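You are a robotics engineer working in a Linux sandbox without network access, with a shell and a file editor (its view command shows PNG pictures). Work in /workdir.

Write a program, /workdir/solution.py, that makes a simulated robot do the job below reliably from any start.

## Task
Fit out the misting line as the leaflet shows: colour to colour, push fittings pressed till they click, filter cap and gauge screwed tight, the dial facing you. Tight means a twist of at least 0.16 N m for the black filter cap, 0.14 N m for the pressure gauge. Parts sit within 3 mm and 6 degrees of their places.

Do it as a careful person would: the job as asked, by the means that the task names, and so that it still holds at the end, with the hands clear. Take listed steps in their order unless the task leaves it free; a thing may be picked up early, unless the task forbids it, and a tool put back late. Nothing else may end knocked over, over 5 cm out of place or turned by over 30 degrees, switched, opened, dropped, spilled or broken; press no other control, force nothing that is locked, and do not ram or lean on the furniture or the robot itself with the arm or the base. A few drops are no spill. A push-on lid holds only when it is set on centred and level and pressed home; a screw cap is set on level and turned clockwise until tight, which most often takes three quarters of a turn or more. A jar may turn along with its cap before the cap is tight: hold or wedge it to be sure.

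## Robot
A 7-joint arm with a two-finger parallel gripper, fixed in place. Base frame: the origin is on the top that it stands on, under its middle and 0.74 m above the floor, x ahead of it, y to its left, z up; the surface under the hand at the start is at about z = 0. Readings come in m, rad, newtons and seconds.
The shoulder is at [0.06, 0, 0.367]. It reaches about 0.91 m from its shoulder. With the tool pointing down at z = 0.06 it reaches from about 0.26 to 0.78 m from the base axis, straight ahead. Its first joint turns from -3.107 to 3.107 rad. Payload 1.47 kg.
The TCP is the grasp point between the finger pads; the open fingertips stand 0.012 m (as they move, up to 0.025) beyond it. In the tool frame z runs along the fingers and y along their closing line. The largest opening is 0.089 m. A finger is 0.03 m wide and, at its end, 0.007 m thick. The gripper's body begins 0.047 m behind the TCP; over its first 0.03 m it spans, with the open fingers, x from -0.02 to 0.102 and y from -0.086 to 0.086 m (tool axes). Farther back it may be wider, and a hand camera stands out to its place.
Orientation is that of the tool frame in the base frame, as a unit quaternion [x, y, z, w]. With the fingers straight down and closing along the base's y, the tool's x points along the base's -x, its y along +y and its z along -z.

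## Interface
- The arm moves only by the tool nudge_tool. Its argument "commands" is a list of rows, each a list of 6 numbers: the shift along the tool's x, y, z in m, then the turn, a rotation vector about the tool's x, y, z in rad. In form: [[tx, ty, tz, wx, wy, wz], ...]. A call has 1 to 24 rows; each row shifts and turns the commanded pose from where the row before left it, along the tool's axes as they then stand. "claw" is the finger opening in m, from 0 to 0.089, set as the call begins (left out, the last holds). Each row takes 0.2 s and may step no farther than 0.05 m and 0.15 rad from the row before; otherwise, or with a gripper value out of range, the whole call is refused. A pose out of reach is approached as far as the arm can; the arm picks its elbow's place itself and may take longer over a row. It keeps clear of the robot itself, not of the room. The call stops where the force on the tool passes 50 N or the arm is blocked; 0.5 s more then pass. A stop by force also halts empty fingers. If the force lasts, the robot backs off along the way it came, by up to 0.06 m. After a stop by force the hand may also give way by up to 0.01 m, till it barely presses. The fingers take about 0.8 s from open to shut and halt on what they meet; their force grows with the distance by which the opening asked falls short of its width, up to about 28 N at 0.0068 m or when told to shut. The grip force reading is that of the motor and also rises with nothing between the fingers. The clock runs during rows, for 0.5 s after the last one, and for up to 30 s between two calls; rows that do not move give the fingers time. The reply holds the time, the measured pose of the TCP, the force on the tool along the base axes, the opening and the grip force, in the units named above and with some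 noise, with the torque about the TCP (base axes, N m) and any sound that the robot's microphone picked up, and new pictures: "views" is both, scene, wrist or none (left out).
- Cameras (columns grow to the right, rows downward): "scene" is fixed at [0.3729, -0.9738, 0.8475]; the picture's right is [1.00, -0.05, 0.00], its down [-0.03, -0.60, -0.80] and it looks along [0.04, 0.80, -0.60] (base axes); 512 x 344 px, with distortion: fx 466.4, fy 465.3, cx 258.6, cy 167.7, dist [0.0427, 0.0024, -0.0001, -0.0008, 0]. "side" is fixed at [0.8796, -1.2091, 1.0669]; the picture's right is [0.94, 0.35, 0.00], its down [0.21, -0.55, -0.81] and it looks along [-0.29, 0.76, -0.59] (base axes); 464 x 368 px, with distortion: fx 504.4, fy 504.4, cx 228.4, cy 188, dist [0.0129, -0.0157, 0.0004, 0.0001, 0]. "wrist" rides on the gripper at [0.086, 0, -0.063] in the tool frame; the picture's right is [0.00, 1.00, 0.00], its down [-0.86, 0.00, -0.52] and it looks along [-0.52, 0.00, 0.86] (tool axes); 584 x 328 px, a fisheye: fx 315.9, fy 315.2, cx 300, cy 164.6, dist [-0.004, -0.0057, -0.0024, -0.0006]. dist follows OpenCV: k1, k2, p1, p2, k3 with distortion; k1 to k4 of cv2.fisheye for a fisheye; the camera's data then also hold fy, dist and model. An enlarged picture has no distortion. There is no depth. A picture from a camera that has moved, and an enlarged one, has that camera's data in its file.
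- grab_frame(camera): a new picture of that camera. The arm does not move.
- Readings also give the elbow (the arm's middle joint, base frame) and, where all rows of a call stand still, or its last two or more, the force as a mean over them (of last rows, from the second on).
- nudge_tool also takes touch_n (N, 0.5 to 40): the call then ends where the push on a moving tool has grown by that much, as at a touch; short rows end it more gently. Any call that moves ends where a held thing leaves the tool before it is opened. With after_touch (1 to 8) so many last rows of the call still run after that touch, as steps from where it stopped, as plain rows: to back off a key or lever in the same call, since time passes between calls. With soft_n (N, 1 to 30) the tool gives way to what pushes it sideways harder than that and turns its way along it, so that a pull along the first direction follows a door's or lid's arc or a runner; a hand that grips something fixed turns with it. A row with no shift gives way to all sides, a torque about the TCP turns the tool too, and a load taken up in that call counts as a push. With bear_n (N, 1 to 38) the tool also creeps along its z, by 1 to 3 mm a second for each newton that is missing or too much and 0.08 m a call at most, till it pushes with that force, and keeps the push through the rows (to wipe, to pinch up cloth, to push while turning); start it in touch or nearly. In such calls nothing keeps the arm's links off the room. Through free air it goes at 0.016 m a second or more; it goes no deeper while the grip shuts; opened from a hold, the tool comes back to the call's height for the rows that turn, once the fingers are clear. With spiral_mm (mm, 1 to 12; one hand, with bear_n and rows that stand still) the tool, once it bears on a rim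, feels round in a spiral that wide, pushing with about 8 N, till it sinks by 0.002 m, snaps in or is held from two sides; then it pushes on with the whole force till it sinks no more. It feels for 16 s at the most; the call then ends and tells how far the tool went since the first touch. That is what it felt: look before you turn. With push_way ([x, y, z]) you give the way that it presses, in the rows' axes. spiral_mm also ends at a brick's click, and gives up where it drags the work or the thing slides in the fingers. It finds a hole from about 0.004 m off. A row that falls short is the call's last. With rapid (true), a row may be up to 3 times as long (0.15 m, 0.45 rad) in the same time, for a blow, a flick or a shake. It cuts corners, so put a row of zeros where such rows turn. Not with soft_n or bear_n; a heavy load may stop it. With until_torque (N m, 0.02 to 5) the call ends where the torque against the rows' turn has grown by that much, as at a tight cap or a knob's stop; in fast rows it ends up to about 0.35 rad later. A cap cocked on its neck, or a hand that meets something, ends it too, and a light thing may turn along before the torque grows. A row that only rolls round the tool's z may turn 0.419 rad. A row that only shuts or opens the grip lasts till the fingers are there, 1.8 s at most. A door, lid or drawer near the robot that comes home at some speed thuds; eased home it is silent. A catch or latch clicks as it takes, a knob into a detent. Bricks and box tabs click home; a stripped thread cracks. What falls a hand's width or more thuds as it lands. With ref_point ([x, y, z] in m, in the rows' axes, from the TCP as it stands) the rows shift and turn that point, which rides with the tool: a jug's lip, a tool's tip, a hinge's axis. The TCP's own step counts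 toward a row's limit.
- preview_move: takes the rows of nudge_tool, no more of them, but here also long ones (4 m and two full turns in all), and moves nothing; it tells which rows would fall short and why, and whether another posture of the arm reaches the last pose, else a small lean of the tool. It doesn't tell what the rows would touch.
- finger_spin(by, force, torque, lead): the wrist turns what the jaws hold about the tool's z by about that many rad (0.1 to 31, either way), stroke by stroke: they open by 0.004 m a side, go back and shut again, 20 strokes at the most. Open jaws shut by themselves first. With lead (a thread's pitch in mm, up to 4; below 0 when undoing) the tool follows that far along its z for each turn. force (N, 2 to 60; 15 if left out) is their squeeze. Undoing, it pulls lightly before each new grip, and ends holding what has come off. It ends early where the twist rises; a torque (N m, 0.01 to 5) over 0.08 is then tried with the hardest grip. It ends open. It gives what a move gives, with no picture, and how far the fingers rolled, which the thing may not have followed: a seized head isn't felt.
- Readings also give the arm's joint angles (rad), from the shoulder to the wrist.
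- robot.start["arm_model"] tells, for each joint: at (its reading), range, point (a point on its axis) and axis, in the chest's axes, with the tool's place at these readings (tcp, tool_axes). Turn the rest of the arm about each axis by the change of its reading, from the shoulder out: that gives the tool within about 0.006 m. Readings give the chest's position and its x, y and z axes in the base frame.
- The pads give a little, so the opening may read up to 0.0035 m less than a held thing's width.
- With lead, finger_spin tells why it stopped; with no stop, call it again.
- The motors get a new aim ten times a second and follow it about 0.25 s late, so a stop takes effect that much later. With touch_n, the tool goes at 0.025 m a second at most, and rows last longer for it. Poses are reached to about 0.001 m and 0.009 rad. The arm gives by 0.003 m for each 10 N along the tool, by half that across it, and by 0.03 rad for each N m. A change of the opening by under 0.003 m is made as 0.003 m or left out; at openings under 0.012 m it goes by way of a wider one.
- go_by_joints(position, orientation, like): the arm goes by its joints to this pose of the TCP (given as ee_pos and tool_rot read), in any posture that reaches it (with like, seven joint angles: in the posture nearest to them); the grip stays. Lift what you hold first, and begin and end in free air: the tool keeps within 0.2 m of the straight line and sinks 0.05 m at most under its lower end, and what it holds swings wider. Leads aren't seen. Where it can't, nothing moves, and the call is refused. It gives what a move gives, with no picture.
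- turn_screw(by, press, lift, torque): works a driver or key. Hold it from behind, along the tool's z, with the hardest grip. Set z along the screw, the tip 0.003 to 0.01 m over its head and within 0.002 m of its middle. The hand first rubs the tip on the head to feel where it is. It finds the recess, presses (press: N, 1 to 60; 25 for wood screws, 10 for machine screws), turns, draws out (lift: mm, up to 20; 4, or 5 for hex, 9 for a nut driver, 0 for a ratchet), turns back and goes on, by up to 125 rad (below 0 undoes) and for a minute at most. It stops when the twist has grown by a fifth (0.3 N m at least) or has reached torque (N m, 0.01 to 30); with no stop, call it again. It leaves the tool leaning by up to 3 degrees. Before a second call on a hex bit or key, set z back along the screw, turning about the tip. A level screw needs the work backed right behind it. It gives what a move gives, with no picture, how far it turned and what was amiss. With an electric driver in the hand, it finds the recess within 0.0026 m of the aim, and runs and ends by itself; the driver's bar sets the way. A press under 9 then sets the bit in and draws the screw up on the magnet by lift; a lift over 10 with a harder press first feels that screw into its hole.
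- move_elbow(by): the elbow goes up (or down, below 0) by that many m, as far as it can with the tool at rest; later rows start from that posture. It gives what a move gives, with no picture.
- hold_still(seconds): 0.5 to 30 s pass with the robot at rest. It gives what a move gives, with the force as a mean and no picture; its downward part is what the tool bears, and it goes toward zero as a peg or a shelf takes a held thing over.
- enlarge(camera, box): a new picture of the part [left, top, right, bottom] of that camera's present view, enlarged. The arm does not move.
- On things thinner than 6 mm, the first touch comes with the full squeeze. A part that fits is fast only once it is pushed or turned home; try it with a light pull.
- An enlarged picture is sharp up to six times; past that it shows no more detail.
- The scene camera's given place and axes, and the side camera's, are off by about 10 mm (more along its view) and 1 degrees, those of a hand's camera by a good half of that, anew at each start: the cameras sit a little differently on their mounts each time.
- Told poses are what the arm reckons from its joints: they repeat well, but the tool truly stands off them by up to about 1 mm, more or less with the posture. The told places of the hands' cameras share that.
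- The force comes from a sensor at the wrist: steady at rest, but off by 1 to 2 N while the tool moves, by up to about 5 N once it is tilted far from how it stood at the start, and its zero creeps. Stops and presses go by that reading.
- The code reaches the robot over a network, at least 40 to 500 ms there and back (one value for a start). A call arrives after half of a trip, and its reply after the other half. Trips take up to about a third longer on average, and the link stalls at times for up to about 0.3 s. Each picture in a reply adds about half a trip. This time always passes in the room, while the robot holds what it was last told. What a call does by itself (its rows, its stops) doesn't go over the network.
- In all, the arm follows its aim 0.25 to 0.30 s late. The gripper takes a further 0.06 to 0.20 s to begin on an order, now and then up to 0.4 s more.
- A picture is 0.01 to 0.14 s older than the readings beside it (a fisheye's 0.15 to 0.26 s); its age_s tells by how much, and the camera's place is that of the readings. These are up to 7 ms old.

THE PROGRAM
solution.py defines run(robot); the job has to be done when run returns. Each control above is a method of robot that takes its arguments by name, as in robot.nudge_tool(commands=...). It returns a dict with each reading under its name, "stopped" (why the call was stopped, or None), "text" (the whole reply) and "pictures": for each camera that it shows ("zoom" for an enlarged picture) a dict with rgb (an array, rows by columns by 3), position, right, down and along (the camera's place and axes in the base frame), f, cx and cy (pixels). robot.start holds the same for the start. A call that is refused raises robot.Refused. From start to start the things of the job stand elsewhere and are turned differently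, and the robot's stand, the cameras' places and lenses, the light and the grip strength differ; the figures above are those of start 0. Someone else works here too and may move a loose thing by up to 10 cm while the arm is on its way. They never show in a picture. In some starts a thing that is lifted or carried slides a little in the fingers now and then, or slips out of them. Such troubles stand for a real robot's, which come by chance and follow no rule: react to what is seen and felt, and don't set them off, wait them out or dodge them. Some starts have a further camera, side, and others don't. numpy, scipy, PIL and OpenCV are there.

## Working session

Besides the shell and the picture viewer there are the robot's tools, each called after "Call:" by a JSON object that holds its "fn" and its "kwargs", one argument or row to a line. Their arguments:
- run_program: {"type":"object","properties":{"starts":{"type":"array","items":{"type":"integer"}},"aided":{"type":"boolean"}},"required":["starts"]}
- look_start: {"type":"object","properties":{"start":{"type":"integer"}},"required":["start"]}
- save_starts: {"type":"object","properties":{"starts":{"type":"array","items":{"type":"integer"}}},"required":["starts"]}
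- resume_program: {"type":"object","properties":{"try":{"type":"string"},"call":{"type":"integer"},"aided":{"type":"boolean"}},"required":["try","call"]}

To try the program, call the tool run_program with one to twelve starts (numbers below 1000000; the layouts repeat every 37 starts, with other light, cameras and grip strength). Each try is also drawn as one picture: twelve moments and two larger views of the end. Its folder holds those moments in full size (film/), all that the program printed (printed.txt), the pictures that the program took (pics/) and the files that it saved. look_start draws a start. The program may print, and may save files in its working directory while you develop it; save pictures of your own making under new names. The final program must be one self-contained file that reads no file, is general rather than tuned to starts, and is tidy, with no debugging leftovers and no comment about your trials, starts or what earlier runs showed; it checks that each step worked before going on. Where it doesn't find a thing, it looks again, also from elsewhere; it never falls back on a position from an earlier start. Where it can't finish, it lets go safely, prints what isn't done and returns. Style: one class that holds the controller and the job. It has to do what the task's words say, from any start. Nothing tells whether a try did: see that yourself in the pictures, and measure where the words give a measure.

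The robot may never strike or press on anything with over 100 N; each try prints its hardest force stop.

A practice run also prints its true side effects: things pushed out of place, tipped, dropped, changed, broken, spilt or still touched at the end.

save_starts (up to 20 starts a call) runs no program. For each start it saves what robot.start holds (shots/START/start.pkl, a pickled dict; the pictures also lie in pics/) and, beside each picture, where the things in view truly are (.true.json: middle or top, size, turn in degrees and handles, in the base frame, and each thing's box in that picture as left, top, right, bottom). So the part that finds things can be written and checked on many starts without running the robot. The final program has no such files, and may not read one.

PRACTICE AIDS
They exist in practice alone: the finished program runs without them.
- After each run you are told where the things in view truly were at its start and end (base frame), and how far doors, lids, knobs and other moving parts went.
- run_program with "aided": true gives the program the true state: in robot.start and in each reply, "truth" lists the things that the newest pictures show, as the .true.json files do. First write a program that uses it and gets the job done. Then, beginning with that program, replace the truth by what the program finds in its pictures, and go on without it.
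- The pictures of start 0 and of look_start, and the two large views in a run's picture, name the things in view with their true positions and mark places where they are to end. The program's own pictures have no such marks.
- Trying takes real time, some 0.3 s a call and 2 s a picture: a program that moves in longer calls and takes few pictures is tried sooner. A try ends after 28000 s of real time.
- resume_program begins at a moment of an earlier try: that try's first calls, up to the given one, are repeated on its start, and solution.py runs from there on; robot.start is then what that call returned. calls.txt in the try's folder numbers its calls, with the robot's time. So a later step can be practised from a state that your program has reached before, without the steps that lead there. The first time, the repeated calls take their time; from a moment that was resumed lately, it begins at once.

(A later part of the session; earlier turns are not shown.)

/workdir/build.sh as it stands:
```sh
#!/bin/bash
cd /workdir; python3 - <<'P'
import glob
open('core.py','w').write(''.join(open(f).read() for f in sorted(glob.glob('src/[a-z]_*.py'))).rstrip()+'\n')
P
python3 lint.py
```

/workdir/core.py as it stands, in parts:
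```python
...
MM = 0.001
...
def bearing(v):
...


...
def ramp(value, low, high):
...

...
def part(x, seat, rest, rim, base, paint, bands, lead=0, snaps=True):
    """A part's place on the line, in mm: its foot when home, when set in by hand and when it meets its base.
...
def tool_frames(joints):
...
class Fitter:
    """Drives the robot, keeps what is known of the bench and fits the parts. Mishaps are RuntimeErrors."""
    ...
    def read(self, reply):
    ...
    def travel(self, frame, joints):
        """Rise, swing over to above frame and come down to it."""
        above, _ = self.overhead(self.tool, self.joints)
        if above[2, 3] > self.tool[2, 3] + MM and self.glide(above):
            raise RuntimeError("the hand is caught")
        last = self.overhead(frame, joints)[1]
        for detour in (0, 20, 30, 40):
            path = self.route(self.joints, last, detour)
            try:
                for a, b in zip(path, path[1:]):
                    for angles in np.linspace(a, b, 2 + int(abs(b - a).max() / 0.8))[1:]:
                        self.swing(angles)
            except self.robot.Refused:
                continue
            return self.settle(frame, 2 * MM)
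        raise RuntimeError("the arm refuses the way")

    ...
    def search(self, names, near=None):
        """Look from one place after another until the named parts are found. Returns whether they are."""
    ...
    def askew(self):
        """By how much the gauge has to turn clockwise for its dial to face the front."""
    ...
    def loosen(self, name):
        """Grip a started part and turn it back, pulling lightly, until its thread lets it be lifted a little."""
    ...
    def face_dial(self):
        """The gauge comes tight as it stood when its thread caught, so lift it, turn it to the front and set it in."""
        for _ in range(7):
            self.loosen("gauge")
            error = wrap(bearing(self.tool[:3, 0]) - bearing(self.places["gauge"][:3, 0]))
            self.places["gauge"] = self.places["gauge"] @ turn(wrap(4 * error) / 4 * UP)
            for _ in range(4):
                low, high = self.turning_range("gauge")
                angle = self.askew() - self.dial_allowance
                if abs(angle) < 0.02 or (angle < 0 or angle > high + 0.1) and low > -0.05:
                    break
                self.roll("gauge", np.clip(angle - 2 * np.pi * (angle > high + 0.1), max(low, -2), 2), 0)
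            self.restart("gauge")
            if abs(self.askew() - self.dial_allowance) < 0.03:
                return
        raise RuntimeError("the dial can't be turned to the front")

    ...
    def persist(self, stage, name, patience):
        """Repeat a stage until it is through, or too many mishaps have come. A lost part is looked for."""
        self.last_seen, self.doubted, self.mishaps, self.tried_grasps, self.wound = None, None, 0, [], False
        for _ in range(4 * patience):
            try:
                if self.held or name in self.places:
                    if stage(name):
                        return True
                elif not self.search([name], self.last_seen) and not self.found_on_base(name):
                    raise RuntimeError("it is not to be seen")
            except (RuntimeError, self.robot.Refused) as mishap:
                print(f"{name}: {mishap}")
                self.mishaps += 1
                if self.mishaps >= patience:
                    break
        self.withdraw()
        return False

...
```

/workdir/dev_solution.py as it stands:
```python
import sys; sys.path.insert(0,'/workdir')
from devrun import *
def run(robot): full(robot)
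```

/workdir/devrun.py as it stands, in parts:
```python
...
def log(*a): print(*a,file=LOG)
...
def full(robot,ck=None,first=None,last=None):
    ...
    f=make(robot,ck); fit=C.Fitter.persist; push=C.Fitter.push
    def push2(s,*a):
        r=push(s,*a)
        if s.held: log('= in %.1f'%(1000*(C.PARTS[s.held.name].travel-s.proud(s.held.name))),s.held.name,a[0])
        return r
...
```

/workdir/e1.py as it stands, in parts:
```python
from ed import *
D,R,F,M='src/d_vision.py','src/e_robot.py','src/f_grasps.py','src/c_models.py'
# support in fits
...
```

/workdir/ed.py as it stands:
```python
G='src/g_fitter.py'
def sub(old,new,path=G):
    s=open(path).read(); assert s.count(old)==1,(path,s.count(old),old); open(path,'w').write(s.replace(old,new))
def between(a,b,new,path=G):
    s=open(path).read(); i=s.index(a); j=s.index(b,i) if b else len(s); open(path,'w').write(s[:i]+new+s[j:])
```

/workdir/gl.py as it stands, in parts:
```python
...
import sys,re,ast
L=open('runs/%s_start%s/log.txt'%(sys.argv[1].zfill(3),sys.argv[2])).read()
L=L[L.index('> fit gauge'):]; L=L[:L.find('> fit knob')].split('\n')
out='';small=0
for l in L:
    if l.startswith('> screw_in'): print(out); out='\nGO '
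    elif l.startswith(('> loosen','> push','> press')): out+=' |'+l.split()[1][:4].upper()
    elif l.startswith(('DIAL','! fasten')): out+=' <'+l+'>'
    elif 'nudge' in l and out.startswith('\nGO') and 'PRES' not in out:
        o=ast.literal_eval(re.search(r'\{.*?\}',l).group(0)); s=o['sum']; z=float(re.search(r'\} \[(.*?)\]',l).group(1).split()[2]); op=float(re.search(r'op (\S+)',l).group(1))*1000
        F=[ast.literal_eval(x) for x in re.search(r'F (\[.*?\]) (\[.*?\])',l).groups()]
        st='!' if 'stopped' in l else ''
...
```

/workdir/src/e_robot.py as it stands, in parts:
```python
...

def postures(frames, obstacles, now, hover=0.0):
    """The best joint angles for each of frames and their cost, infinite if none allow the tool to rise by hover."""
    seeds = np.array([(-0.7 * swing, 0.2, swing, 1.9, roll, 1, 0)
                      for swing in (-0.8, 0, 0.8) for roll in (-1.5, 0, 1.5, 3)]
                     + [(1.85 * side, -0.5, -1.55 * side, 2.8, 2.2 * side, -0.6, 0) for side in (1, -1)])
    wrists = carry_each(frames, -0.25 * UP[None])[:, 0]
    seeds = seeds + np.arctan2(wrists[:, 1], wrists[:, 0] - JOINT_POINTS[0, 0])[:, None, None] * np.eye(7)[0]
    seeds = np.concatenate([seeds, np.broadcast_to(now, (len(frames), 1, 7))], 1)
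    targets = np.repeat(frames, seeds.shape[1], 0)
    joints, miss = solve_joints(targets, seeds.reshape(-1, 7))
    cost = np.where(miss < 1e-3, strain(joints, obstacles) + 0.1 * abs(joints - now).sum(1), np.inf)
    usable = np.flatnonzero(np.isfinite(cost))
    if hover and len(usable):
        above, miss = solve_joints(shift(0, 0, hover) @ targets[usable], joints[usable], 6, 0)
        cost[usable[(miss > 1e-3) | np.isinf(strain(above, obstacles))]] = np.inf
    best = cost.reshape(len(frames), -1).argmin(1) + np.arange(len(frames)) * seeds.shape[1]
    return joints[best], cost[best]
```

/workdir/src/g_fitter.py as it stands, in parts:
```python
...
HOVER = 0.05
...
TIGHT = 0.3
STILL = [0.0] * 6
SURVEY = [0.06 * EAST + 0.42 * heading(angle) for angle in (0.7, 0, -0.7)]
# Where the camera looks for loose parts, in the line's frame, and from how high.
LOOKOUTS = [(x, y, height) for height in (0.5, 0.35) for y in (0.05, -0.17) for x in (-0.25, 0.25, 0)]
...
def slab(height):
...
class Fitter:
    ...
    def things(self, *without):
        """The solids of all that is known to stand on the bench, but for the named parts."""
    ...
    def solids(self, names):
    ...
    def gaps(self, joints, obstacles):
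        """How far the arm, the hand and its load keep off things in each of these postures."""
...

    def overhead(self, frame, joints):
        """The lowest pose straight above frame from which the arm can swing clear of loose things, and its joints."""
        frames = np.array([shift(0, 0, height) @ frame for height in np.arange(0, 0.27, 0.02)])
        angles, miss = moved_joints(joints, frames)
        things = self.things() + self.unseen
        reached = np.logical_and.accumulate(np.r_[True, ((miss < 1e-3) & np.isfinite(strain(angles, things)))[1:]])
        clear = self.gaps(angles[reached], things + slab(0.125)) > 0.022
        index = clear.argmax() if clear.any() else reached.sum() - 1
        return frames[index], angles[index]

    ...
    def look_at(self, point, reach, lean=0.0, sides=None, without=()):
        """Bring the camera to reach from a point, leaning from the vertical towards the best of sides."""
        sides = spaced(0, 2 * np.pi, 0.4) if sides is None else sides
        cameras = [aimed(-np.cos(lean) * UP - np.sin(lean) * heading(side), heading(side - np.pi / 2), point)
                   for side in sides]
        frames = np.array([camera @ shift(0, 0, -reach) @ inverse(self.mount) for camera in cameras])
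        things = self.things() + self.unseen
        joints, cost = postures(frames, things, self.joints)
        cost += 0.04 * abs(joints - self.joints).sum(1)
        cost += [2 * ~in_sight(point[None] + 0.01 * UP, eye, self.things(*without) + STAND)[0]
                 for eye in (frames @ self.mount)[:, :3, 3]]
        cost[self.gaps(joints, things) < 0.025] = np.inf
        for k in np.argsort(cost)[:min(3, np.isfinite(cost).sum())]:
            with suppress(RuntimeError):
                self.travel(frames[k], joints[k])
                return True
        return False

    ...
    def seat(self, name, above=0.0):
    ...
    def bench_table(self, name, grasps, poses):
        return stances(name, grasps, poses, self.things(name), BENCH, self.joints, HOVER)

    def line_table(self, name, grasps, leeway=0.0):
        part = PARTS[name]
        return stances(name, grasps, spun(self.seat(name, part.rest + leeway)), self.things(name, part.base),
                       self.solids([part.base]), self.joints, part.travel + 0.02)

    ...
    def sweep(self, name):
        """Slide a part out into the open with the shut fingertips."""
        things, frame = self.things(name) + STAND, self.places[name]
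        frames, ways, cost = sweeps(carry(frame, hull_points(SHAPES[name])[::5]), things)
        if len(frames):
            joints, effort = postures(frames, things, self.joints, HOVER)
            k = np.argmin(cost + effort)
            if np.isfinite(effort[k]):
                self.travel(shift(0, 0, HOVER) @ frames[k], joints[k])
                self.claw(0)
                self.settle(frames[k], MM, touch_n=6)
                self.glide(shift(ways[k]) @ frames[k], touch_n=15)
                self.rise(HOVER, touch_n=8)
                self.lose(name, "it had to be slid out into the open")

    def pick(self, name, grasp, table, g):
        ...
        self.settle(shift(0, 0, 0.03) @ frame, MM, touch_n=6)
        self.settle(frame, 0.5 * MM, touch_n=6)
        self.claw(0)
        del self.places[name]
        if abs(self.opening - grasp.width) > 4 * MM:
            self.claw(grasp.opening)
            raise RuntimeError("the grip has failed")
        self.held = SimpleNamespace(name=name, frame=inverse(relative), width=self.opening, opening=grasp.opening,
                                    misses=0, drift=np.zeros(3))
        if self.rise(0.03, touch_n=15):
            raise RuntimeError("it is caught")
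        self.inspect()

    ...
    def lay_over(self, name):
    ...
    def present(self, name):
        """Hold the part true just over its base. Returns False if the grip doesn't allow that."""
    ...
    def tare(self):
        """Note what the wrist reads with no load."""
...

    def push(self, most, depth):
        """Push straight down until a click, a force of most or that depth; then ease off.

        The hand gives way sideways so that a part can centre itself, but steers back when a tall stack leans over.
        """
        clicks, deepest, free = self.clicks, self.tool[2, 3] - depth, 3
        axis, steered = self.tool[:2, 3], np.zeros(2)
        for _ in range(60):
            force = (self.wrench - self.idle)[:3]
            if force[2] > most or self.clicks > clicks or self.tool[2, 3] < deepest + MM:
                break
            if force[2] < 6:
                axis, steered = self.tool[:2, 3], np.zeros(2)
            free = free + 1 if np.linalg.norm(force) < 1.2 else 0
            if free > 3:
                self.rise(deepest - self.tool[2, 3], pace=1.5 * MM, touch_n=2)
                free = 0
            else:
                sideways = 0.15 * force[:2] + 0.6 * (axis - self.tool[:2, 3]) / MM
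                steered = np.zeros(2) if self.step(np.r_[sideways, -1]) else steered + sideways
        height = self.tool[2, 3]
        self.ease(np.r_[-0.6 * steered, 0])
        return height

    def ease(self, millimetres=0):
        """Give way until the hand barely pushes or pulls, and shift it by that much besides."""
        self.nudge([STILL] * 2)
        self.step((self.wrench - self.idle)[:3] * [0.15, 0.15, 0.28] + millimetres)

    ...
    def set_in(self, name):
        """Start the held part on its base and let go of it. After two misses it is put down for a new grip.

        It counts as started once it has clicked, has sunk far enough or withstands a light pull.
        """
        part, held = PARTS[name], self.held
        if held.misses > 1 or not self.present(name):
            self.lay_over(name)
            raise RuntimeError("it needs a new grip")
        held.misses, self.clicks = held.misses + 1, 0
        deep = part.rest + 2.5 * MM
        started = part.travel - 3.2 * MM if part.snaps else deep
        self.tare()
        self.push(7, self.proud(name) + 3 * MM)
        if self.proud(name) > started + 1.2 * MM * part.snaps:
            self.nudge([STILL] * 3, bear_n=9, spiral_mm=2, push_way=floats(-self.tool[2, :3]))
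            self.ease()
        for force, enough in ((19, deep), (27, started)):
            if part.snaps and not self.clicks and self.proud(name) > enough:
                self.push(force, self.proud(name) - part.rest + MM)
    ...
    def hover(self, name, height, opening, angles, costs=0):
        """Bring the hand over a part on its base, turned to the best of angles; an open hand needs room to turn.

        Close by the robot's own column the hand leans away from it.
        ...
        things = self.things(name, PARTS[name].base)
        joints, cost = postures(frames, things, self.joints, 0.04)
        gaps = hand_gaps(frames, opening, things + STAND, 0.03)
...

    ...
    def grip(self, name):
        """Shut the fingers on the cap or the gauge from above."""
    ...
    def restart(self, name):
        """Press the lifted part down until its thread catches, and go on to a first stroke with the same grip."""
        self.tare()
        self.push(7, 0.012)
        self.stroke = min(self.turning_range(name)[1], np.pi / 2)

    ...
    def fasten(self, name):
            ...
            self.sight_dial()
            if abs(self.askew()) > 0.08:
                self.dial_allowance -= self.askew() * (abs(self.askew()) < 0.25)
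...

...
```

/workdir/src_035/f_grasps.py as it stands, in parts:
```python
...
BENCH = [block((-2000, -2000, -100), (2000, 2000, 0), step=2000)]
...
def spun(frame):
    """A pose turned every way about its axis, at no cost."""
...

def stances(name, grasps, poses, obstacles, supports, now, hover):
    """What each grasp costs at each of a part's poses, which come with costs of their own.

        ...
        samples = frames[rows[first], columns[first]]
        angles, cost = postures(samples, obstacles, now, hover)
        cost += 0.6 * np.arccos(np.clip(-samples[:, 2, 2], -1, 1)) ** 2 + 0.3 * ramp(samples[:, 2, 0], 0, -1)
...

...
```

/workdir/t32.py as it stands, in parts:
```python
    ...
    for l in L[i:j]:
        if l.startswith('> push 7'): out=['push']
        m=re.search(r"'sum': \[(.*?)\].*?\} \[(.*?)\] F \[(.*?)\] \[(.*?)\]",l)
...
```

```bash
cd /workdir && cat > gy.py <<'P'
"""tool yaw against torque while the gauge is screwed: gy.py run start"""
import re,ast,sys,numpy as np, core as C
L=open('runs/%s_start%s/log.txt'%(sys.argv[1].zfill(3),sys.argv[2])).read()
ly=float(re.search(r'line \[.*?\] (\S+)',L).group(1))
L=L[L.index('> fit gauge'):]; L=L[:L.find('> fit knob')].split('\n')
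go=0;on=False;out='';yaw=0;tot=0
for i,l in enumerate(L):
    if l.startswith('> screw_in'): go+=1
    if l.startswith('> push 7') and go: on=True; print(out); out='GO%d entry %.0f:'%(go,(yaw-ly-90+90)%180-90); tot=0
    if l.startswith(('> loosen','> press','! fasten')): on=False
    if 'nudge' in l:
        o=ast.literal_eval(re.search(r'\{.*?\}',l).group(0)); op=float(re.search(r'op (\S+)',l).group(1))*1000
        F=[ast.literal_eval(x) for x in re.search(r'F (\[.*?\]) (\[.*?\])',l).groups()]
        y0=yaw
        if 'j' in o: T=C.tool_frames(np.array(o['j']))[0]; yaw=np.degrees(C.bearing(T[:3,0])); tilt=np.degrees(np.arccos(-T[2,2]))
        else: yaw-=o['sum'][5]*.0573
        if on and op<50 and abs(o['sum'][5])>10:
            tot+=(y0-yaw+180)%360-180
            if tot<100 or tot>900: out+=' %.0f:%.2f'%(tot,F[1][2])+('(tilt %.1f)'%tilt if tot<100 else '')
print(out)
P
python3 gy.py 39 539;  python3 gy.py 39 133; python3 gy.py 39 172; python3 gy.py 39 65; python3 gy.py 39 248; python3 gy.py 39 324; head -c 600 runs/039_start539/calls.txt
```

```text
GO1 entry 90: 89:-0.02(tilt 0.3) 901:0.02 1015:-0.03 1079:-0.09 1082:0.12 1084:0.15 1086:0.16 1088:0.17 1091:0.20 1092:0.20 1092:0.23 1093:0.21 1094:0.24 1095:0.20 1096:0.23 1097:0.23 1098:0.22 1098:0.24 1099:0.22 1100:0.42
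GO2 entry -90: 90:-0.02(tilt 0.4) 902:-0.03 1016:0.01 1084:0.11 1086:0.12 1088:0.13 1091:0.16 1093:0.15 1095:0.20 1096:0.22 1097:0.23 1098:0.00 1100:0.18 1102:0.19 1103:0.37
GO3 entry -90: 90:-0.04(tilt 0.5) 1014:0.02 1074:-0.18 1077:0.14 1079:0.16 1081:0.20 1082:0.20 1083:0.22 1084:0.19 1085:0.21 1085:0.21 1086:0.24 1087:0.18 1090:0.24 1090:0.48
GO4 entry -81:
GO4 entry -80: 90:-0.02(tilt 0.5) 911:-0.02 1025:0.00 1077:-0.13 1079:0.13 1082:0.14 1084:0.14 1086:0.16 1089:0.20 1089:0.20 1090:0.22 1091:0.24 1092:0.22 1093:0.23 1094:0.23 1095:0.24 1096:0.22 1096:0.25 1097:0.71
GO5 entry -74: 91:-0.01(tilt 0.2) 922:-0.03 1037:-0.03 1063:-0.11 1065:0.13 1068:0.13 1070:0.13 1072:0.17 1074:0.19 1075:0.20 1076:0.22 1077:0.22 1078:0.22 1079:0.21 1080:0.21 1080:0.22 1081:0.19 1082:0.28
GO6 entry -74: 90:0.00(tilt 0.2) 923:-0.02 1038:-0.04 1064:-0.11 1066:0.09 1068:0.13 1070:0.14 1073:0.16 1075:0.19 1076:0.20 1077:0.21 1078:0.22 1078:0.21 1079:0.22 1080:0.23 1081:0.23 1082:0.23 1083:0.23 1084:0.23 1084:0.49
GO7 entry -74: 90:0.01(tilt 0.4) 922:-0.04 1037:0.01 1065:-0.15 1067:0.11 1070:0.15 1072:0.17 1074:0.21 1075:0.19 1076:0.23 1077:0.20 1078:0.22 1079:0.20 1079:0.22 1080:0.19 1081:0.23 1082:0.26 1083:0.51
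GO8 entry -75: 89:-0.02(tilt 0.4) 921:-0.01 1035:-0.03 1076:-0.14 1079:0.10 1081:0.13 1083:0.15 1086:0.17 1087:0.19 1087:0.19 1088:0.20 1089:0.20 1090:0.21 1091:0.23 1092:0.23 1093:0.22 1093:0.23 1094:0.22 1095:0.21 1096:0.21 1097:0.53

GO1 entry 90: 90:0.02(tilt 0.1) 939:0.02 1004:0.00 1064:-0.14 1066:0.12 1068:0.13 1071:0.15 1073:0.18 1075:0.20 1076:0.21 1077:0.22 1078:0.21 1079:0.24 1080:0.21 1080:0.23 1081:0.22 1082:0.23 1083:0.22 1084:0.51

GO1 entry 90: 90:0.01(tilt 0.6) 912:0.01 1027:0.01 1065:-0.15 1068:0.16 1070:0.16 1072:0.18 1075:0.22 1075:0.21 1076:0.23 1077:0.24 1078:0.24 1079:0.25 1080:0.22 1081:0.25 1082:0.23 1082:0.24 1083:0.30

GO1 entry -89: 91:0.01(tilt 0.6)
GO2 entry -90: 90:0.00(tilt 0.4) 928:0.03 993:-0.01 1061:-0.02 1063:0.12 1066:0.13 1068:0.16 1070:0.20 1072:0.20 1075:0.22 1076:0.21 1078:0.23 1079:0.26 1080:0.27 1080:0.26 1081:0.25 1082:0.25 1083:0.26 1084:0.42

GO1 entry 90: 90:0.02(tilt 0.2) 948:0.00 1013:0.04 1060:-0.12 1062:0.13 1065:0.15 1067:0.19 1069:0.19 1071:0.20 1074:0.22 1075:0.25 1075:0.25 1076:0.25 1077:0.25 1078:0.26 1079:0.24 1080:0.25 1081:0.56

GO1 entry 90: 90:-0.02(tilt 0.4) 924:-0.03 991:0.03 1063:0.04 1066:0.13 1068:0.15 1070:0.17 1073:0.20 1073:0.21 1074:0.21 1075:0.22 1076:0.25 1077:0.21 1078:0.26 1079:0.25 1079:0.18 1082:0.23 1083:0.26 1083:0.71
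1 1.3 s nudge_tool
2 3.0 s go_by_joints
3 4.7 s go_by_joints
4 6.5 s go_by_joints
5 7.5 s nudge_tool
6 7.6 s grab_frame
7 9.0 s go_by_joints
8 10.5 s go_by_joints
9 11.5 s nudge_tool
10 11.6 s grab_frame
11 13.8 s go_by_joints
12 15.6 s nudge_tool
13 15.7 s grab_frame
14 18.1 s go_by_joints
15 19.7 s go_by_joints
16 21.2 s go_by_joints
17 22.2 s nudge_tool
18 22.3 s enlarge
19 24.0 s go_by_joints
20 25.5 s go_by_joints
21 27.2 s go_by_joints
22 28.8 s go_by_joints
23 29.9 s nudge_tool
24 30.0 s enlarge
25 31.6 s go_by_joints
26 33.2 s go_by_joints
27 34.7 s go_by_joints
28 36.2 s go_by_joints
```

```bash
cd /workdir && cp -r src src_039 && python3 - <<'P'
from ed import *
# 1 bench among the obstacles on the line
sub('''        return stances(name, grasps, spun(self.seat(name, part.rest + leeway)), self.things(name, part.base),
                       self.solids([part.base]), self.joints, part.travel + 0.02)''',
'''        return stances(name, grasps, spun(self.seat(name, part.rest + leeway)), self.things(name, part.base) + BENCH,
                       self.solids([part.base]), self.postures, part.travel + 0.02)''')
sub('''self.things(name), BENCH, self.joints, HOVER)''','''self.things(name), BENCH, self.postures, HOVER)''')
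sub('''def stances(name, grasps, poses, obstacles, supports, now, hover):''','''def stances(name, grasps, poses, obstacles, supports, posture_for, hover):''','src/f_grasps.py')
sub('''postures(samples, obstacles, now, hover)''','''posture_for(samples, obstacles, hover)''','src/f_grasps.py')
# 2 misses
sub('''        if held.misses > 1 or not self.present(name):
            self.lay_over(name)
            raise RuntimeError("it needs a new grip")
        held.misses, self.clicks = held.misses + 1, 0
        deep = part.rest + 2.5 * MM
''','''        held.goes += 1
        if held.goes > 2 or not self.present(name):
            self.lay_over(name)
            raise RuntimeError("it needs a new grip")
        self.clicks, deep = 0, part.rest + 2.5 * MM
''')
sub("misses=0, drift","goes=0, drift")
# 3 overhead
sub('''        clear = self.gaps(angles[reached], things + slab(0.125)) > 0.022
''','''        clear = self.gaps(angles[reached], things + slab(0.125)) >= np.minimum(self.gaps(angles[reached], []), 0.022)
''')
# 4 postures that led to a mishap
sub('''    def overhead(self, frame, joints):''','''    def postures(self, frames, obstacles, hover=0.0):
        return best_postures(frames, obstacles, self.joints, hover, self.shunned)

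    def overhead(self, frame, joints):''')
sub("postures(frames, things, self.joints)\n","self.postures(frames, things)\n")
sub("postures(frames, things, self.joints, HOVER)","self.postures(frames, things, HOVER)")
sub("postures(frames, things, self.joints, 0.04)","self.postures(frames, things, 0.04)")
sub('''def postures(frames, obstacles, now, hover=0.0):
    """The best joint angles for each of frames and their cost, infinite if none allow the tool to rise by hover."""
''','''def best_postures(frames, obstacles, now, hover, shunned):
    """The best joint angles for each of frames and their cost, infinite if none allow the tool to rise by hover.

    Postures near the present one cost less, and those near a shunned one more.
    """
''','src/e_robot.py')
sub('''    usable = np.flatnonzero(np.isfinite(cost))
    if hover''','''    cost += sum(ramp(abs(joints - angles).max(1), 1, 0.3) for angles in shunned)
    usable = np.flatnonzero(np.isfinite(cost))
    if hover''','src/e_robot.py')
# 5 thread catch
sub('''    def push(self, most, depth):
        """Push straight down until a click, a force of most or that depth; then ease off.
''','''    def push(self, most, depth, keep=0.0):
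        """Push straight down until a click, a force of most or that depth; then ease off to a force of keep.
''')
sub("self.ease(np.r_[-0.6 * steered, 0])","self.ease(np.r_[-0.6 * steered, -GIVE[2] * keep])")
sub("[:3] * [0.15, 0.15, 0.28] + millimetres","[:3] * GIVE + millimetres")
sub("sideways = 0.15 * force[:2] +","sideways = (GIVE * force)[:2] +")
sub("STILL = [0.0] * 6\n","STILL = [0.0] * 6\nGIVE = np.array([0.15, 0.15, 0.28])  # of the arm, in mm for each newton\n")
sub('''        """Press the lifted part down until its thread catches, and go on to a first stroke with the same grip."""
        self.tare()
        self.push(7, 0.012)''','''        """Set the lifted part in and keep it pressed down, so that its thread catches as the first stroke begins."""
        self.tare()
        self.push(7, 0.012, keep=5)''')
P
grep -n "dial_allowance\|def travel\|tried_grasps" src/g_fitter.py; cat lint.py; ls; cat ck.py
```

```text
47:        self.last_seen, self.doubted, self.mishaps, self.tried_grasps, self.wound = None, None, 0, [], False
48:        self.lean, self.stroke, self.dial_allowance = 0.0, 0.0, 0.0
158:    def travel(self, frame, joints):
429:        grasps = [SimpleNamespace(**{**vars(grasp), "cost": grasp.cost + self.tried_grasps.count(grasp.family)})
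492:        self.tried_grasps.append(grasp.family)
850:                angle = self.askew() - self.dial_allowance
855:            if abs(self.askew() - self.dial_allowance) < 0.03:
903:                self.dial_allowance -= self.askew() * (abs(self.askew()) < 0.25)
927:        self.last_seen, self.doubted, self.mishaps, self.tried_grasps, self.wound = None, None, 0, [], False
import symtable,builtins,re,ast
src=open('/workdir/core.py').read(); top=symtable.symtable(src,'core','exec')
known={s.get_name() for s in top.get_symbols() if s.is_assigned() or s.is_imported() or s.is_namespace()}|set(dir(builtins))
def walk(t):
    for s in t.get_symbols():
        if s.is_global() and s.is_referenced() and s.get_name() not in known: print('undefined',s.get_name(),'in',t.get_name())
    for c in t.get_children(): walk(c)
walk(top)
import core
mod=set(vars(core))|set(dir(builtins))
def walk2(t):
    for s in t.get_symbols():
        if t is not top and s.is_global() and s.is_referenced() and s.get_name() not in mod: print('undefined',s.get_name(),'in',t.get_name())
    for c in t.get_children(): walk2(c)
walk2(top)
for a in set(re.findall(r'self\.(\w+)',src)):
    if not hasattr(core.Fitter,a) and not re.search(r'self\.'+a+r'\b[^=\n]* = ',src): print('attr?',a)
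for n in list(vars(core))+list(vars(core.Fitter)):
    if not n.startswith('__') and len(re.findall(r'\b'+n+r'\b',src))<2 and n!='run': print('unused',n)
for i,l in enumerate(src.split('\n')):
    if len(l)>120: print('long',i+1,l[:50])
__pycache__
build.sh
bun.py
cal0.pkl
cal1.pkl
cal2.pkl
ck.py
core.py
dev.py
dev_solution.py
devrun.py
dv.py
e1.py
e2.py
e3.py
e4.py
ed.py
ex.py
final_036.py
gl.py
gy.py
hi.py
k0.py
lint.py
lv.py
mont.py
pics
rp.py
runs
sc0.pkl
shots
sm.py
solution.py
src
src_025
src_026
src_031
src_035
src_039
start0
t1.py
t10.py
t11.py
t12.py
t13.py
t14.py
t15.py
t16.py
t17.py
t18.py
t19.py
t2.py
t20.py
t21.py
t22.py
t23.py
t24.py
t25.py
t26.py
t27.py
t28.py
t29.py
t3.py
t30.py
t31.py
t32.py
t33.py
t4.py
t5.py
t6.py
t7.py
t8.py
t9.py
tq.py
tr.py
v
viz.py
import pickle,numpy as np, core as C
np.set_printoptions(precision=3,suppress=True,linewidth=160)
def load(p):
    n,d=pickle.load(open(p,'rb')); f=C.Fitter.__new__(C.Fitter); vars(f).update(dict(mishaps=0,tried_grasps=[],wound=False,dial_allowance=0.0,stroke=0,allowed=(6.3,-6.3))); vars(f).update(d); f.note_line(f.line); return f
```

```bash
cd /workdir && python3 - <<'P'
from ed import *
sub('''        self.last_seen, self.doubted, self.mishaps, self.tried_grasps, self.wound = None, None, 0, [], False
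        self.lean, self.stroke, self.dial_allowance = 0.0, 0.0, 0.0
        self.chance = np.random.default_rng(0)
''','''        self.lean, self.stroke, self.bound_for = 0.0, 0.0, self.joints
        self.chance = np.random.default_rng(0)
        self.start_afresh()

    def start_afresh(self):
        """Clear what is remembered of the goes at one part."""
        self.mishaps, self.last_seen, self.doubted, self.wound = 0, None, None, False
        self.tried_grasps, self.shunned, self.overruns = [], [], [0.0, 0.0]
''')
sub('''        self.last_seen, self.doubted, self.mishaps, self.tried_grasps, self.wound = None, None, 0, [], False
        for _ in range(4''','''        self.start_afresh()
        for _ in range(4''')
sub('''                self.mishaps += 1
''','''                self.shunned.append(self.bound_for)
                self.mishaps += 1
''')
sub('''        above, _ = self.overhead(self.tool, self.joints)
''','''        self.bound_for = joints
        above, _ = self.overhead(self.tool, self.joints)
''')
sub('''        for _ in range(7):
            self.loosen("gauge")''','''        allowance = np.median(self.overruns)
        for _ in range(7):
            self.loosen("gauge")''')
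sub("angle = self.askew() - self.dial_allowance","angle = self.askew() - allowance")
sub("abs(self.askew() - self.dial_allowance)","abs(self.askew() - allowance)")
sub("self.dial_allowance -= self.askew() * (abs(self.askew()) < 0.25)","self.overruns.append(np.median(self.overruns) - self.askew())")
sub("dial_allowance=0.0,","shunned=[],overruns=[0,0],bound_for=np.zeros(7),","devrun.py")
sub("dial_allowance=0.0,","shunned=[],overruns=[0,0],lean=0,","ck.py")
P
./build.sh; grep -n CHECKPOINT runs/039_start539/log.txt | head -8; grep -n CHECKPOINT runs/039_start324/log.txt;  grep -n CHECKPOINT runs/039_start248/log.txt; grep -n CHECKPOINT runs/039_start65/log.txt
cat > solution.py <<'P'
import sys; sys.path.insert(0,'/workdir')
from devrun import *
def run(robot):
    old=C.Fitter.fasten
    def fasten(s,name):
        old(s,name)
        log('DIAL',np.degrees(s.askew())); print('dial',np.degrees(s.askew()))
        raise RuntimeError('again')
    C.Fitter.fasten=fasten
    full(robot,'/workdir/runs/039_start539/ck_gauge.pkl','gauge','gauge')
P
```

```text
246:CHECKPOINT aside 73
262:CHECKPOINT screen 73
369:CHECKPOINT cap 134
720:CHECKPOINT gauge 349
2862:CHECKPOINT knob 1878
2978:CHECKPOINT bung 1946
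3114:CHECKPOINT blue riser 2030
3218:CHECKPOINT yellow riser 2090
232:CHECKPOINT aside 68
341:CHECKPOINT screen 106
452:CHECKPOINT cap 171
911:CHECKPOINT gauge 448
1179:CHECKPOINT knob 614
231:CHECKPOINT aside 66
331:CHECKPOINT screen 98
424:CHECKPOINT cap 146
638:CHECKPOINT gauge 273
913:CHECKPOINT knob 445
1016:CHECKPOINT bung 503
239:CHECKPOINT aside 77
332:CHECKPOINT screen 118
434:CHECKPOINT cap 173
782:CHECKPOINT gauge 389
1238:CHECKPOINT knob 694
```

Call:
{"fn": "resume_program", "kwargs": {
  "try": "039_start539",
  "call": 349,
  "aided": true
}}

```text
start 539: the program ran to its end; ended at 726 s after 110 calls; force stops 0; side effects: none; picture: runs/040_start539/film.png
truly, at the start (base frame, m): filter screen middle [0.229, 0.254, 0.033], turned 86.0 degrees; black filter cap middle [0.311, 0.363, 0.016], turned -1.0 degrees; pressure gauge middle [0.426, -0.166, 0.021], turned 116.0 degrees; red tap knob middle [0.128, 0.271, 0.013], turned 104.0 degrees; white bung middle [0.163, 0.35, 0.013], turned 135.0 degrees; blue riser middle [0.417, 0.096, 0.046], turned -57.0 degrees; yellow riser middle [0.444, 0.054, 0.056], turned -57.0 degrees; green riser middle [0.39, 0.139, 0.066], turned -57.0 degrees; blue check valve middle [0.687, -0.142, 0.013], turned 96.0 degrees; yellow check valve middle [0.279, -0.087, 0.013], turned -26.0 degrees; green check valve middle [0.212, -0.167, 0.013], turned 151.0 degrees; blue mist nozzle middle [0.28, -0.271, 0.009], turned 100.0 degrees; yellow mist nozzle middle [0.673, -0.245, 0.009], turned 58.0 degrees; green mist nozzle middle [0.515, -0.099, 0.009], turned 117.0 degrees; riser holder middle [0.438, 0.063, 0.011], turned -57.0 degrees
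truly, at the end (base frame, m): filter screen middle [0.19, 0.14, 0.055], turned -49.0 degrees; black filter cap middle [0.19, 0.14, 0.079], turned 102.0 degrees; pressure gauge middle [0.281, 0.048, 0.093], turned -45.0 degrees; red tap knob middle [0.128, 0.271, 0.013], turned 104.0 degrees; white bung middle [0.163, 0.35, 0.013], turned 135.0 degrees; blue riser middle [0.417, 0.096, 0.046], turned -57.0 degrees; yellow riser middle [0.444, 0.054, 0.056], turned -57.0 degrees; green riser middle [0.39, 0.139, 0.066], turned -57.0 degrees; blue check valve middle [0.687, -0.142, 0.013], turned 96.0 degrees; yellow check valve middle [0.279, -0.087, 0.013], turned -26.0 degrees; green check valve middle [0.212, -0.167, 0.013], turned 151.0 degrees; blue mist nozzle middle [0.28, -0.271, 0.009], turned 100.0 degrees; yellow mist nozzle middle [0.673, -0.245, 0.009], turned 58.0 degrees; green mist nozzle middle [0.515, -0.099, 0.009], turned 117.0 degrees; riser holder middle [0.438, 0.063, 0.011], turned -57.0 degrees; bung holder middle [0.069, 0.211, 0.01], turned -45.0 degrees
~~~~~~~^^
  File "/workdir/devrun.py", line 52, in g
    try: return f(s,*a,**k)
                ~^^^^^^^^^^
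  File "/workdir/core.py", line 1974, in face_dial
    self.restart("gauge")
    ~~~~~~~~~~~~^^^^^^^^^
  File "/workdir/core.py", line 1958, in restart
    self.push(7, 0.012, keep=5)
    ~~~~~~~~~^^^^^^^^^^^^^^^^^^
TypeError: full.<locals>.push2() got an unexpected keyword argument 'keep'

real 430 robot 92 calls 459
```

```bash
cd /workdir && sed -i 's/def push2(s,\*a):/def push2(s,*a,**k):/; s/r=push(s,\*a)/r=push(s,*a,**k)/' devrun.py && grep "^<" runs/040_start539/log.txt | head -30; nproc; uptime
```

```text
< travel 3.4s (robot 3.4s)
< look_at 3.5s (robot 3.4s)
< travel 3.7s (robot 3.7s)
< look_at 3.7s (robot 3.7s)
< examine 13.8s (robot 8.7s)
< pick 14.2s (robot 13.8s)
< travel 3.8s (robot 3.8s)
< put_down 12.4s (robot 12.2s)
< fetch 52.5s (robot 34.6s)
< examine 7.7s (robot 5.6s)
< travel 3.4s (robot 3.4s)
< pick 12.4s (robot 11.9s)
< fetch 23.8s (robot 17.5s)
< travel 6.0s (robot 6.0s)
< sight_base 3.2s (robot 2.9s)
< present 15.3s (robot 14.6s)
< push 5.1s (robot 5.1s)
< set_in 22.7s (robot 22.0s)
< travel 4.0s (robot 4.0s)
< hover 6.4s (robot 5.8s)
< sight_dial 7.4s (robot 6.5s)
< regrip 3.1s (robot 2.9s)
< loosen 7.2s (robot 7.1s)
< face_dial 10.2s (robot 10.0s)
< screw_in 18.9s (robot 17.8s)
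< fasten 18.9s (robot 17.8s)
2
 23:22:20 up  2:07,  0 users,  load average: 0.08, 0.09, 0.09
```

Call:
{"fn": "resume_program", "kwargs": {
  "try": "039_start539",
  "call": 349,
  "aided": true
}}

```text
start 539: the program ran to its end; ended at 4569 s after 2309 calls; force stops 0; side effects: none; picture: runs/041_start539/film.png
truly, at the start (base frame, m): filter screen middle [0.229, 0.254, 0.033], turned 86.0 degrees; black filter cap middle [0.311, 0.363, 0.016], turned -1.0 degrees; pressure gauge middle [0.426, -0.166, 0.021], turned 116.0 degrees; red tap knob middle [0.128, 0.271, 0.013], turned 104.0 degrees; white bung middle [0.163, 0.35, 0.013], turned 135.0 degrees; blue riser middle [0.417, 0.096, 0.046], turned -57.0 degrees; yellow riser middle [0.444, 0.054, 0.056], turned -57.0 degrees; green riser middle [0.39, 0.139, 0.066], turned -57.0 degrees; blue check valve middle [0.687, -0.142, 0.013], turned 96.0 degrees; yellow check valve middle [0.279, -0.087, 0.013], turned -26.0 degrees; green check valve middle [0.212, -0.167, 0.013], turned 151.0 degrees; blue mist nozzle middle [0.28, -0.271, 0.009], turned 100.0 degrees; yellow mist nozzle middle [0.673, -0.245, 0.009], turned 58.0 degrees; green mist nozzle middle [0.515, -0.099, 0.009], turned 117.0 degrees; riser holder middle [0.438, 0.063, 0.011], turned -57.0 degrees
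truly, at the end (base frame, m): black filter cap middle [0.19, 0.14, 0.079], turned 102.0 degrees; pressure gauge middle [0.281, 0.048, 0.089], turned -45.0 degrees; red tap knob middle [0.128, 0.271, 0.013], turned 104.0 degrees; white bung middle [0.163, 0.35, 0.013], turned 135.0 degrees; blue riser middle [0.417, 0.096, 0.046], turned -57.0 degrees; yellow riser middle [0.444, 0.054, 0.056], turned -57.0 degrees; green riser middle [0.39, 0.139, 0.066], turned -57.0 degrees; blue check valve middle [0.687, -0.142, 0.013], turned 96.0 degrees; yellow check valve middle [0.279, -0.087, 0.013], turned -26.0 degrees; green check valve middle [0.212, -0.167, 0.013], turned 151.0 degrees; blue mist nozzle middle [0.28, -0.271, 0.009], turned 100.0 degrees; yellow mist nozzle middle [0.673, -0.245, 0.009], turned 58.0 degrees; green mist nozzle middle [0.515, -0.099, 0.009], turned 117.0 degrees; riser holder middle [0.438, 0.063, 0.011], turned -57.0 degrees; bung holder middle [0.069, 0.211, 0.01], turned -45.0 degrees; misting leaflet middle [0.584, 0.213, 0.133], turned -43.0 degrees
dial -0.2478986034065073
gauge: again
dial -4.530120998737211
gauge: again
dial -0.5946509338769377
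gauge: again
dial -0.10762884701690459
gauge: again
dial 0.025770419033997866
gauge: again
dial -0.3617654596924482
gauge: again
dial -0.3251922112436138
gauge: again
dial 0.0018757650969413804
gauge: again
dial 0.04610009848029899
gauge: again
dial 0.1290516322777626
gauge: again
dial -0.5032458933360072
gauge: again
dial -0.20587226164240247
gauge: again
LEFT ['gauge']
real 2648 robot 2577 calls 2658
```

```bash
cd /workdir && python3 gy.py 41 539 | sed -E 's/ (9|10)[0-9]+:-?0\.[012][0-9]//g' ; python3 - <<'P'
import re,ast
L=open('/workdir/runs/041_start539/log.txt').read().split('\n')
go=0;show=0
for i,l in enumerate(L):
    if l.startswith('> screw_in'): go+=1
    if l.startswith('> push 7') and go:
        out=[]
        for m in L[i+1:i+24]:
            if 'nudge' in m:
                o=ast.literal_eval(re.search(r'\{.*?\}',m).group(0))
                z=float(re.search(r'\} \[(.*?)\]',m).group(1).split()[2]); F=[ast.literal_eval(x) for x in re.search(r'F (\[.*?\]) (\[.*?\])',m).groups()]
                out.append('%.1f/%.1f'%(z,F[0][2]))
            elif m.startswith('>'): break
        print(go,*out)
P
```

```text
1 121.2/0.4 121.2/4.3 121.2/8.1 121.2/8.0 121.2/3.8 120.9/3.7
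2 120.7/1.2 120.7/5.2 120.7/9.6 120.7/9.4 120.7/5.2 120.4/0.5
3 121.1/0.6 121.1/3.8 121.0/6.9 121.0/6.9 121.0/3.7 120.6/4.0
4 120.9/0.1 120.9/3.4 120.9/6.6 120.9/6.5 120.9/6.5 120.6/4.0
5 121.1/0.3 121.1/3.5 121.1/6.6 121.1/6.6 121.1/3.5 120.7/4.2
6 121.2/0.2 121.2/4.0 121.1/7.8 121.1/7.7 121.2/4.0 120.8/4.6
7 121.8/0.4 121.8/4.8 121.8/8.9 121.8/8.8 121.8/4.6 121.4/0.2
8 121.3/-0.1 121.3/4.6 121.3/8.6 121.3/8.6 121.3/4.6 120.9/4.6
9 121.4/1.5 121.4/4.7 121.4/8.8 121.4/8.7 121.4/4.7 121.0/1.0
10 121.5/-0.1 121.5/4.4 121.5/8.2 121.5/8.1 121.5/4.4 121.1/4.9
11 120.9/1.0 120.9/6.1 120.9/8.8 120.9/8.7 120.9/4.2 120.7/4.0
12 121.6/0.5 121.6/3.5 121.6/6.3 121.6/10.0 121.6/9.9 121.6/3.6 121.2/4.6Traceback (most recent call last):
  File "/workdir/gy.py", line 4, in <module>
    ly=float(re.search(r'line \[.*?\] (\S+)',L).group(1))
             ^^^^^^^^^^^^^^^^^^^^^^^^^^^^^^^^^^^^^^^^
AttributeError: 'NoneType' object has no attribute 'group'
```

```bash
cd /workdir && sed -i "s/^ly=.*/m=re.search(r'line \\\\[.*?\\\\] (\\\\S+)',L); ly=float(m.group(1)) if m else -45/" gy.py && python3 gy.py 41 539 | awk '{print $1,$2,$3,$4,$5,$(NF-14),$(NF-13),$(NF-12),$(NF-11),$(NF-1),$NF}' 2>&1 | tail -13;  python3 gy.py 41 539 | sed -n 2,4p; grep "fit gauge" runs/041_start539/log.txt | sed -n 12,20p
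```

```text
awk: cmd. line:1: (FILENAME=- FNR=1) fatal: attempt to access field -14
GO1 entry 90: 90:0.03(tilt 0.2) 903:-0.02 1018:-0.04 1064:-0.11 1066:0.13 1069:0.14 1071:0.16 1073:0.17 1076:0.17 1078:0.20 1079:0.23 1080:0.21 1080:0.25 1081:0.20 1082:0.19 1083:0.25 1084:0.22 1085:0.47
GO2 entry -90: 89:0.02(tilt 0.8) 901:-0.03 1016:-0.03 1066:-0.12 1069:0.11 1071:0.14 1073:0.15 1075:0.17 1078:0.19 1079:0.19 1079:0.21 1080:0.20 1081:0.22 1082:0.20 1083:0.23 1084:0.21 1085:0.23 1085:0.22 1086:0.22 1087:0.53
GO3 entry 90: 90:0.02(tilt 0.3) 908:-0.05 973:0.01 1060:-0.09 1062:0.10 1064:0.13 1067:0.13 1069:0.16 1071:0.15 1074:0.17 1076:0.21 1077:-0.26 1079:0.21 1080:0.23 1081:0.49
    fit gauge m0.94 s0.95 [ 370.5 -328.1    9.7] [ 0.763  0.647 -0.017]
    fit gauge m0.88 s0.90 [ 370.3 -327.9   40. ] [ 0.762  0.647 -0.018]
    fit gauge m0.74 s0.83 [282.7  48.4  83.3] [-0.003  0.001  1.   ]
    fit gauge m0.74 s0.83 [281.7  48.1  77.3] [-0.003  0.001  1.   ]
    fit gauge m0.65 s0.85 [281.6  48.1  57.8] [-0.002 -0.002  1.   ]
    fit gauge m0.76 s0.81 [281.6  48.5  53.9] [0.005 0.    1.   ]
    fit gauge m0.75 s0.81 [281.7  48.3  53.8] [0.004 0.001 1.   ]
    fit gauge m0.64 s0.85 [281.3  47.6  53.9] [-0.004  0.004  1.   ]
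    fit gauge m0.74 s0.79 [281.7  48.1  54.1] [0.004 0.    1.   ]
```

```bash
cd /workdir && sed -i 's/if abs(self.askew()) > 0.08:/if abs(self.askew()) > 0.07:/' src/g_fitter.py && ./build.sh && cat > sl.py <<'P'
import glob,re,sys,numpy as np
for p in sorted(glob.glob('runs/*/log.txt')):
    if int(p[5:8])<int(sys.argv[1]): continue
    L=open(p).read().split('\n'); cur=''; last=-9
    for i,l in enumerate(L):
        if l.startswith('> fit '): cur=l[6:].replace('aside ','')
        if 'slipped out' in l:
            if i-last>1:
                calls=[m for m in L[:i] if re.match(r'\s+#\d+ t\d+',m)]
                pk=max(j for j in range(i) if L[j].startswith('> pick'))
                grip=[m for m in L[pk:i] if "'claw': 0.0," in m or "'claw': 0.0}" in m]
                pos=lambda m: np.array(re.search(r'\} \[(.*?)\]',m).group(1).split(),float)
                t=lambda m:int(re.search(r' t(\d+)',m).group(1))
                stage=[m for m in L[pk:i] if m.startswith('> ')][-1]
                land=[m for m in L[i:i+400] if m.strip().startswith('fit '+cur) and float(re.search(r' m(-?[\d.]+)',m).group(1))>.7]
                lp=np.array(re.search(r'\[(.*?)\]',land[0]).group(1).split(),float) if land else None
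                print(p[5:-8],cur,stage,calls[-1].split()[2],'dt',t(calls[-1])-t(grip[0]) if grip else None,'grip',pos(grip[0]).round() if grip else None,pos(calls[-2]).round(),pos(calls[-1]).round(),'thud' if 'thud' in calls[-1] else '','land',None if lp is None else lp.round())
            last=i
P
python3 sl.py 20
```

```text
026_start4 yellow nozzle > route 0 nudge dt 11 grip [ 520. -411.   28.] [ 520. -410.  177.] [ 519. -409.   76.]  land [ 561. -387.    0.]
026_start4 yellow nozzle > route 0 nudge dt 11 grip [ 520. -411.   28.] [ 520. -410.  177.] [ 519. -409.   76.]  land [ 561. -387.    0.]
026_start4 yellow nozzle > route 0 nudge dt 11 grip [ 520. -411.   28.] [ 520. -410.  177.] [ 519. -409.   76.]  land [ 561. -387.    0.]
026_start9 blue nozzle > route 0 go_by dt 8 grip [622. -31.  28.] [524.  63. 268.] [451.  87. 351.] thud land [479.  70.   9.]
026_start9 blue nozzle > route 0 go_by dt 8 grip [622. -31.  28.] [524.  63. 268.] [451.  87. 351.] thud land [479.  70.   9.]
026_start9 blue nozzle > route 0 go_by dt 8 grip [622. -31.  28.] [524.  63. 268.] [451.  87. 351.] thud land [479.  70.   9.]
026_start9 yellow nozzle > route 0 nudge dt 11 grip [ 446. -229.   27.] [ 448. -227.  181.] [ 448. -227.   81.]  land [ 463. -226.    9.]
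026_start9 yellow nozzle > route 0 nudge dt 11 grip [ 446. -229.   27.] [ 448. -227.  181.] [ 448. -227.   81.]  land [ 463. -226.    9.]
026_start9 yellow nozzle > route 0 nudge dt 11 grip [ 446. -229.   27.] [ 448. -227.  181.] [ 448. -227.   81.]  land [ 463. -226.    9.]
028_start7 knob > scan nudge dt 2 grip [388. 275.  35.] [388. 275.  35.] [388. 275.  65.]  land [420. 227.  25.]
028_start7 knob > scan nudge dt 2 grip [388. 275.  35.] [388. 275.  35.] [388. 275.  65.]  land [420. 227.  25.]
029_start31 green valve > travel nudge dt 5 grip [657. 374.  30.] [657. 374.  61.] [657. 373. 142.]  land [658. 360.  13.]
029_start31 blue nozzle > route 0 go_by dt 106 grip [484. 125.  28.] [501. 157. 236.] [496. 125. 184.] thud land [438. 149.   9.]
029_start31 blue nozzle > route 0 go_by dt 106 grip [484. 125.  28.] [501. 157. 236.] [496. 125. 184.] thud land [438. 149.   9.]
029_start31 blue nozzle > route 0 go_by dt 106 grip [484. 125.  28.] [501. 157. 236.] [496. 125. 184.] thud land [438. 149.   9.]
031_start19 green valve > travel nudge dt 5 grip [ 686. -114.   30.] [ 687. -114.   60.] [ 688. -114.  180.] thud land [ 843. -162.   13.]
032_start10 blue nozzle > route 0 go_by dt 9 grip [ 445. -226.   27.] [363. -20. 293.] [332.  51. 268.] thud land None
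032_start10 blue nozzle > route 0 go_by dt 9 grip [ 445. -226.   27.] [363. -20. 293.] [332.  51. 268.] thud land None
032_start10 blue nozzle > route 0 go_by dt 9 grip [ 445. -226.   27.] [363. -20. 293.] [332.  51. 268.] thud land None
035_start4 yellow nozzle > route 0 go_by dt 8 grip [ 664. -380.   29.] [ 722. -297.  188.] [ 765. -211.  210.] thud land [ 787. -162.    0.]
035_start4 yellow nozzle > route 0 go_by dt 8 grip [ 664. -380.   29.] [ 722. -297.  188.] [ 765. -211.  210.] thud land [ 787. -162.    0.]
035_start4 yellow nozzle > route 0 go_by dt 8 grip [ 664. -380.   29.] [ 722. -297.  188.] [ 765. -211.  210.] thud land [ 787. -162.    0.]
039_start539 yellow valve > route 0 go_by dt 5 grip [278. -86.  30.] [278. -87. 100.] [211. -95.  95.]  land [ 306. -165.   13.]
```

```bash
cd /workdir && cp dev_solution.py solution.py
```

```text
(no output)
```

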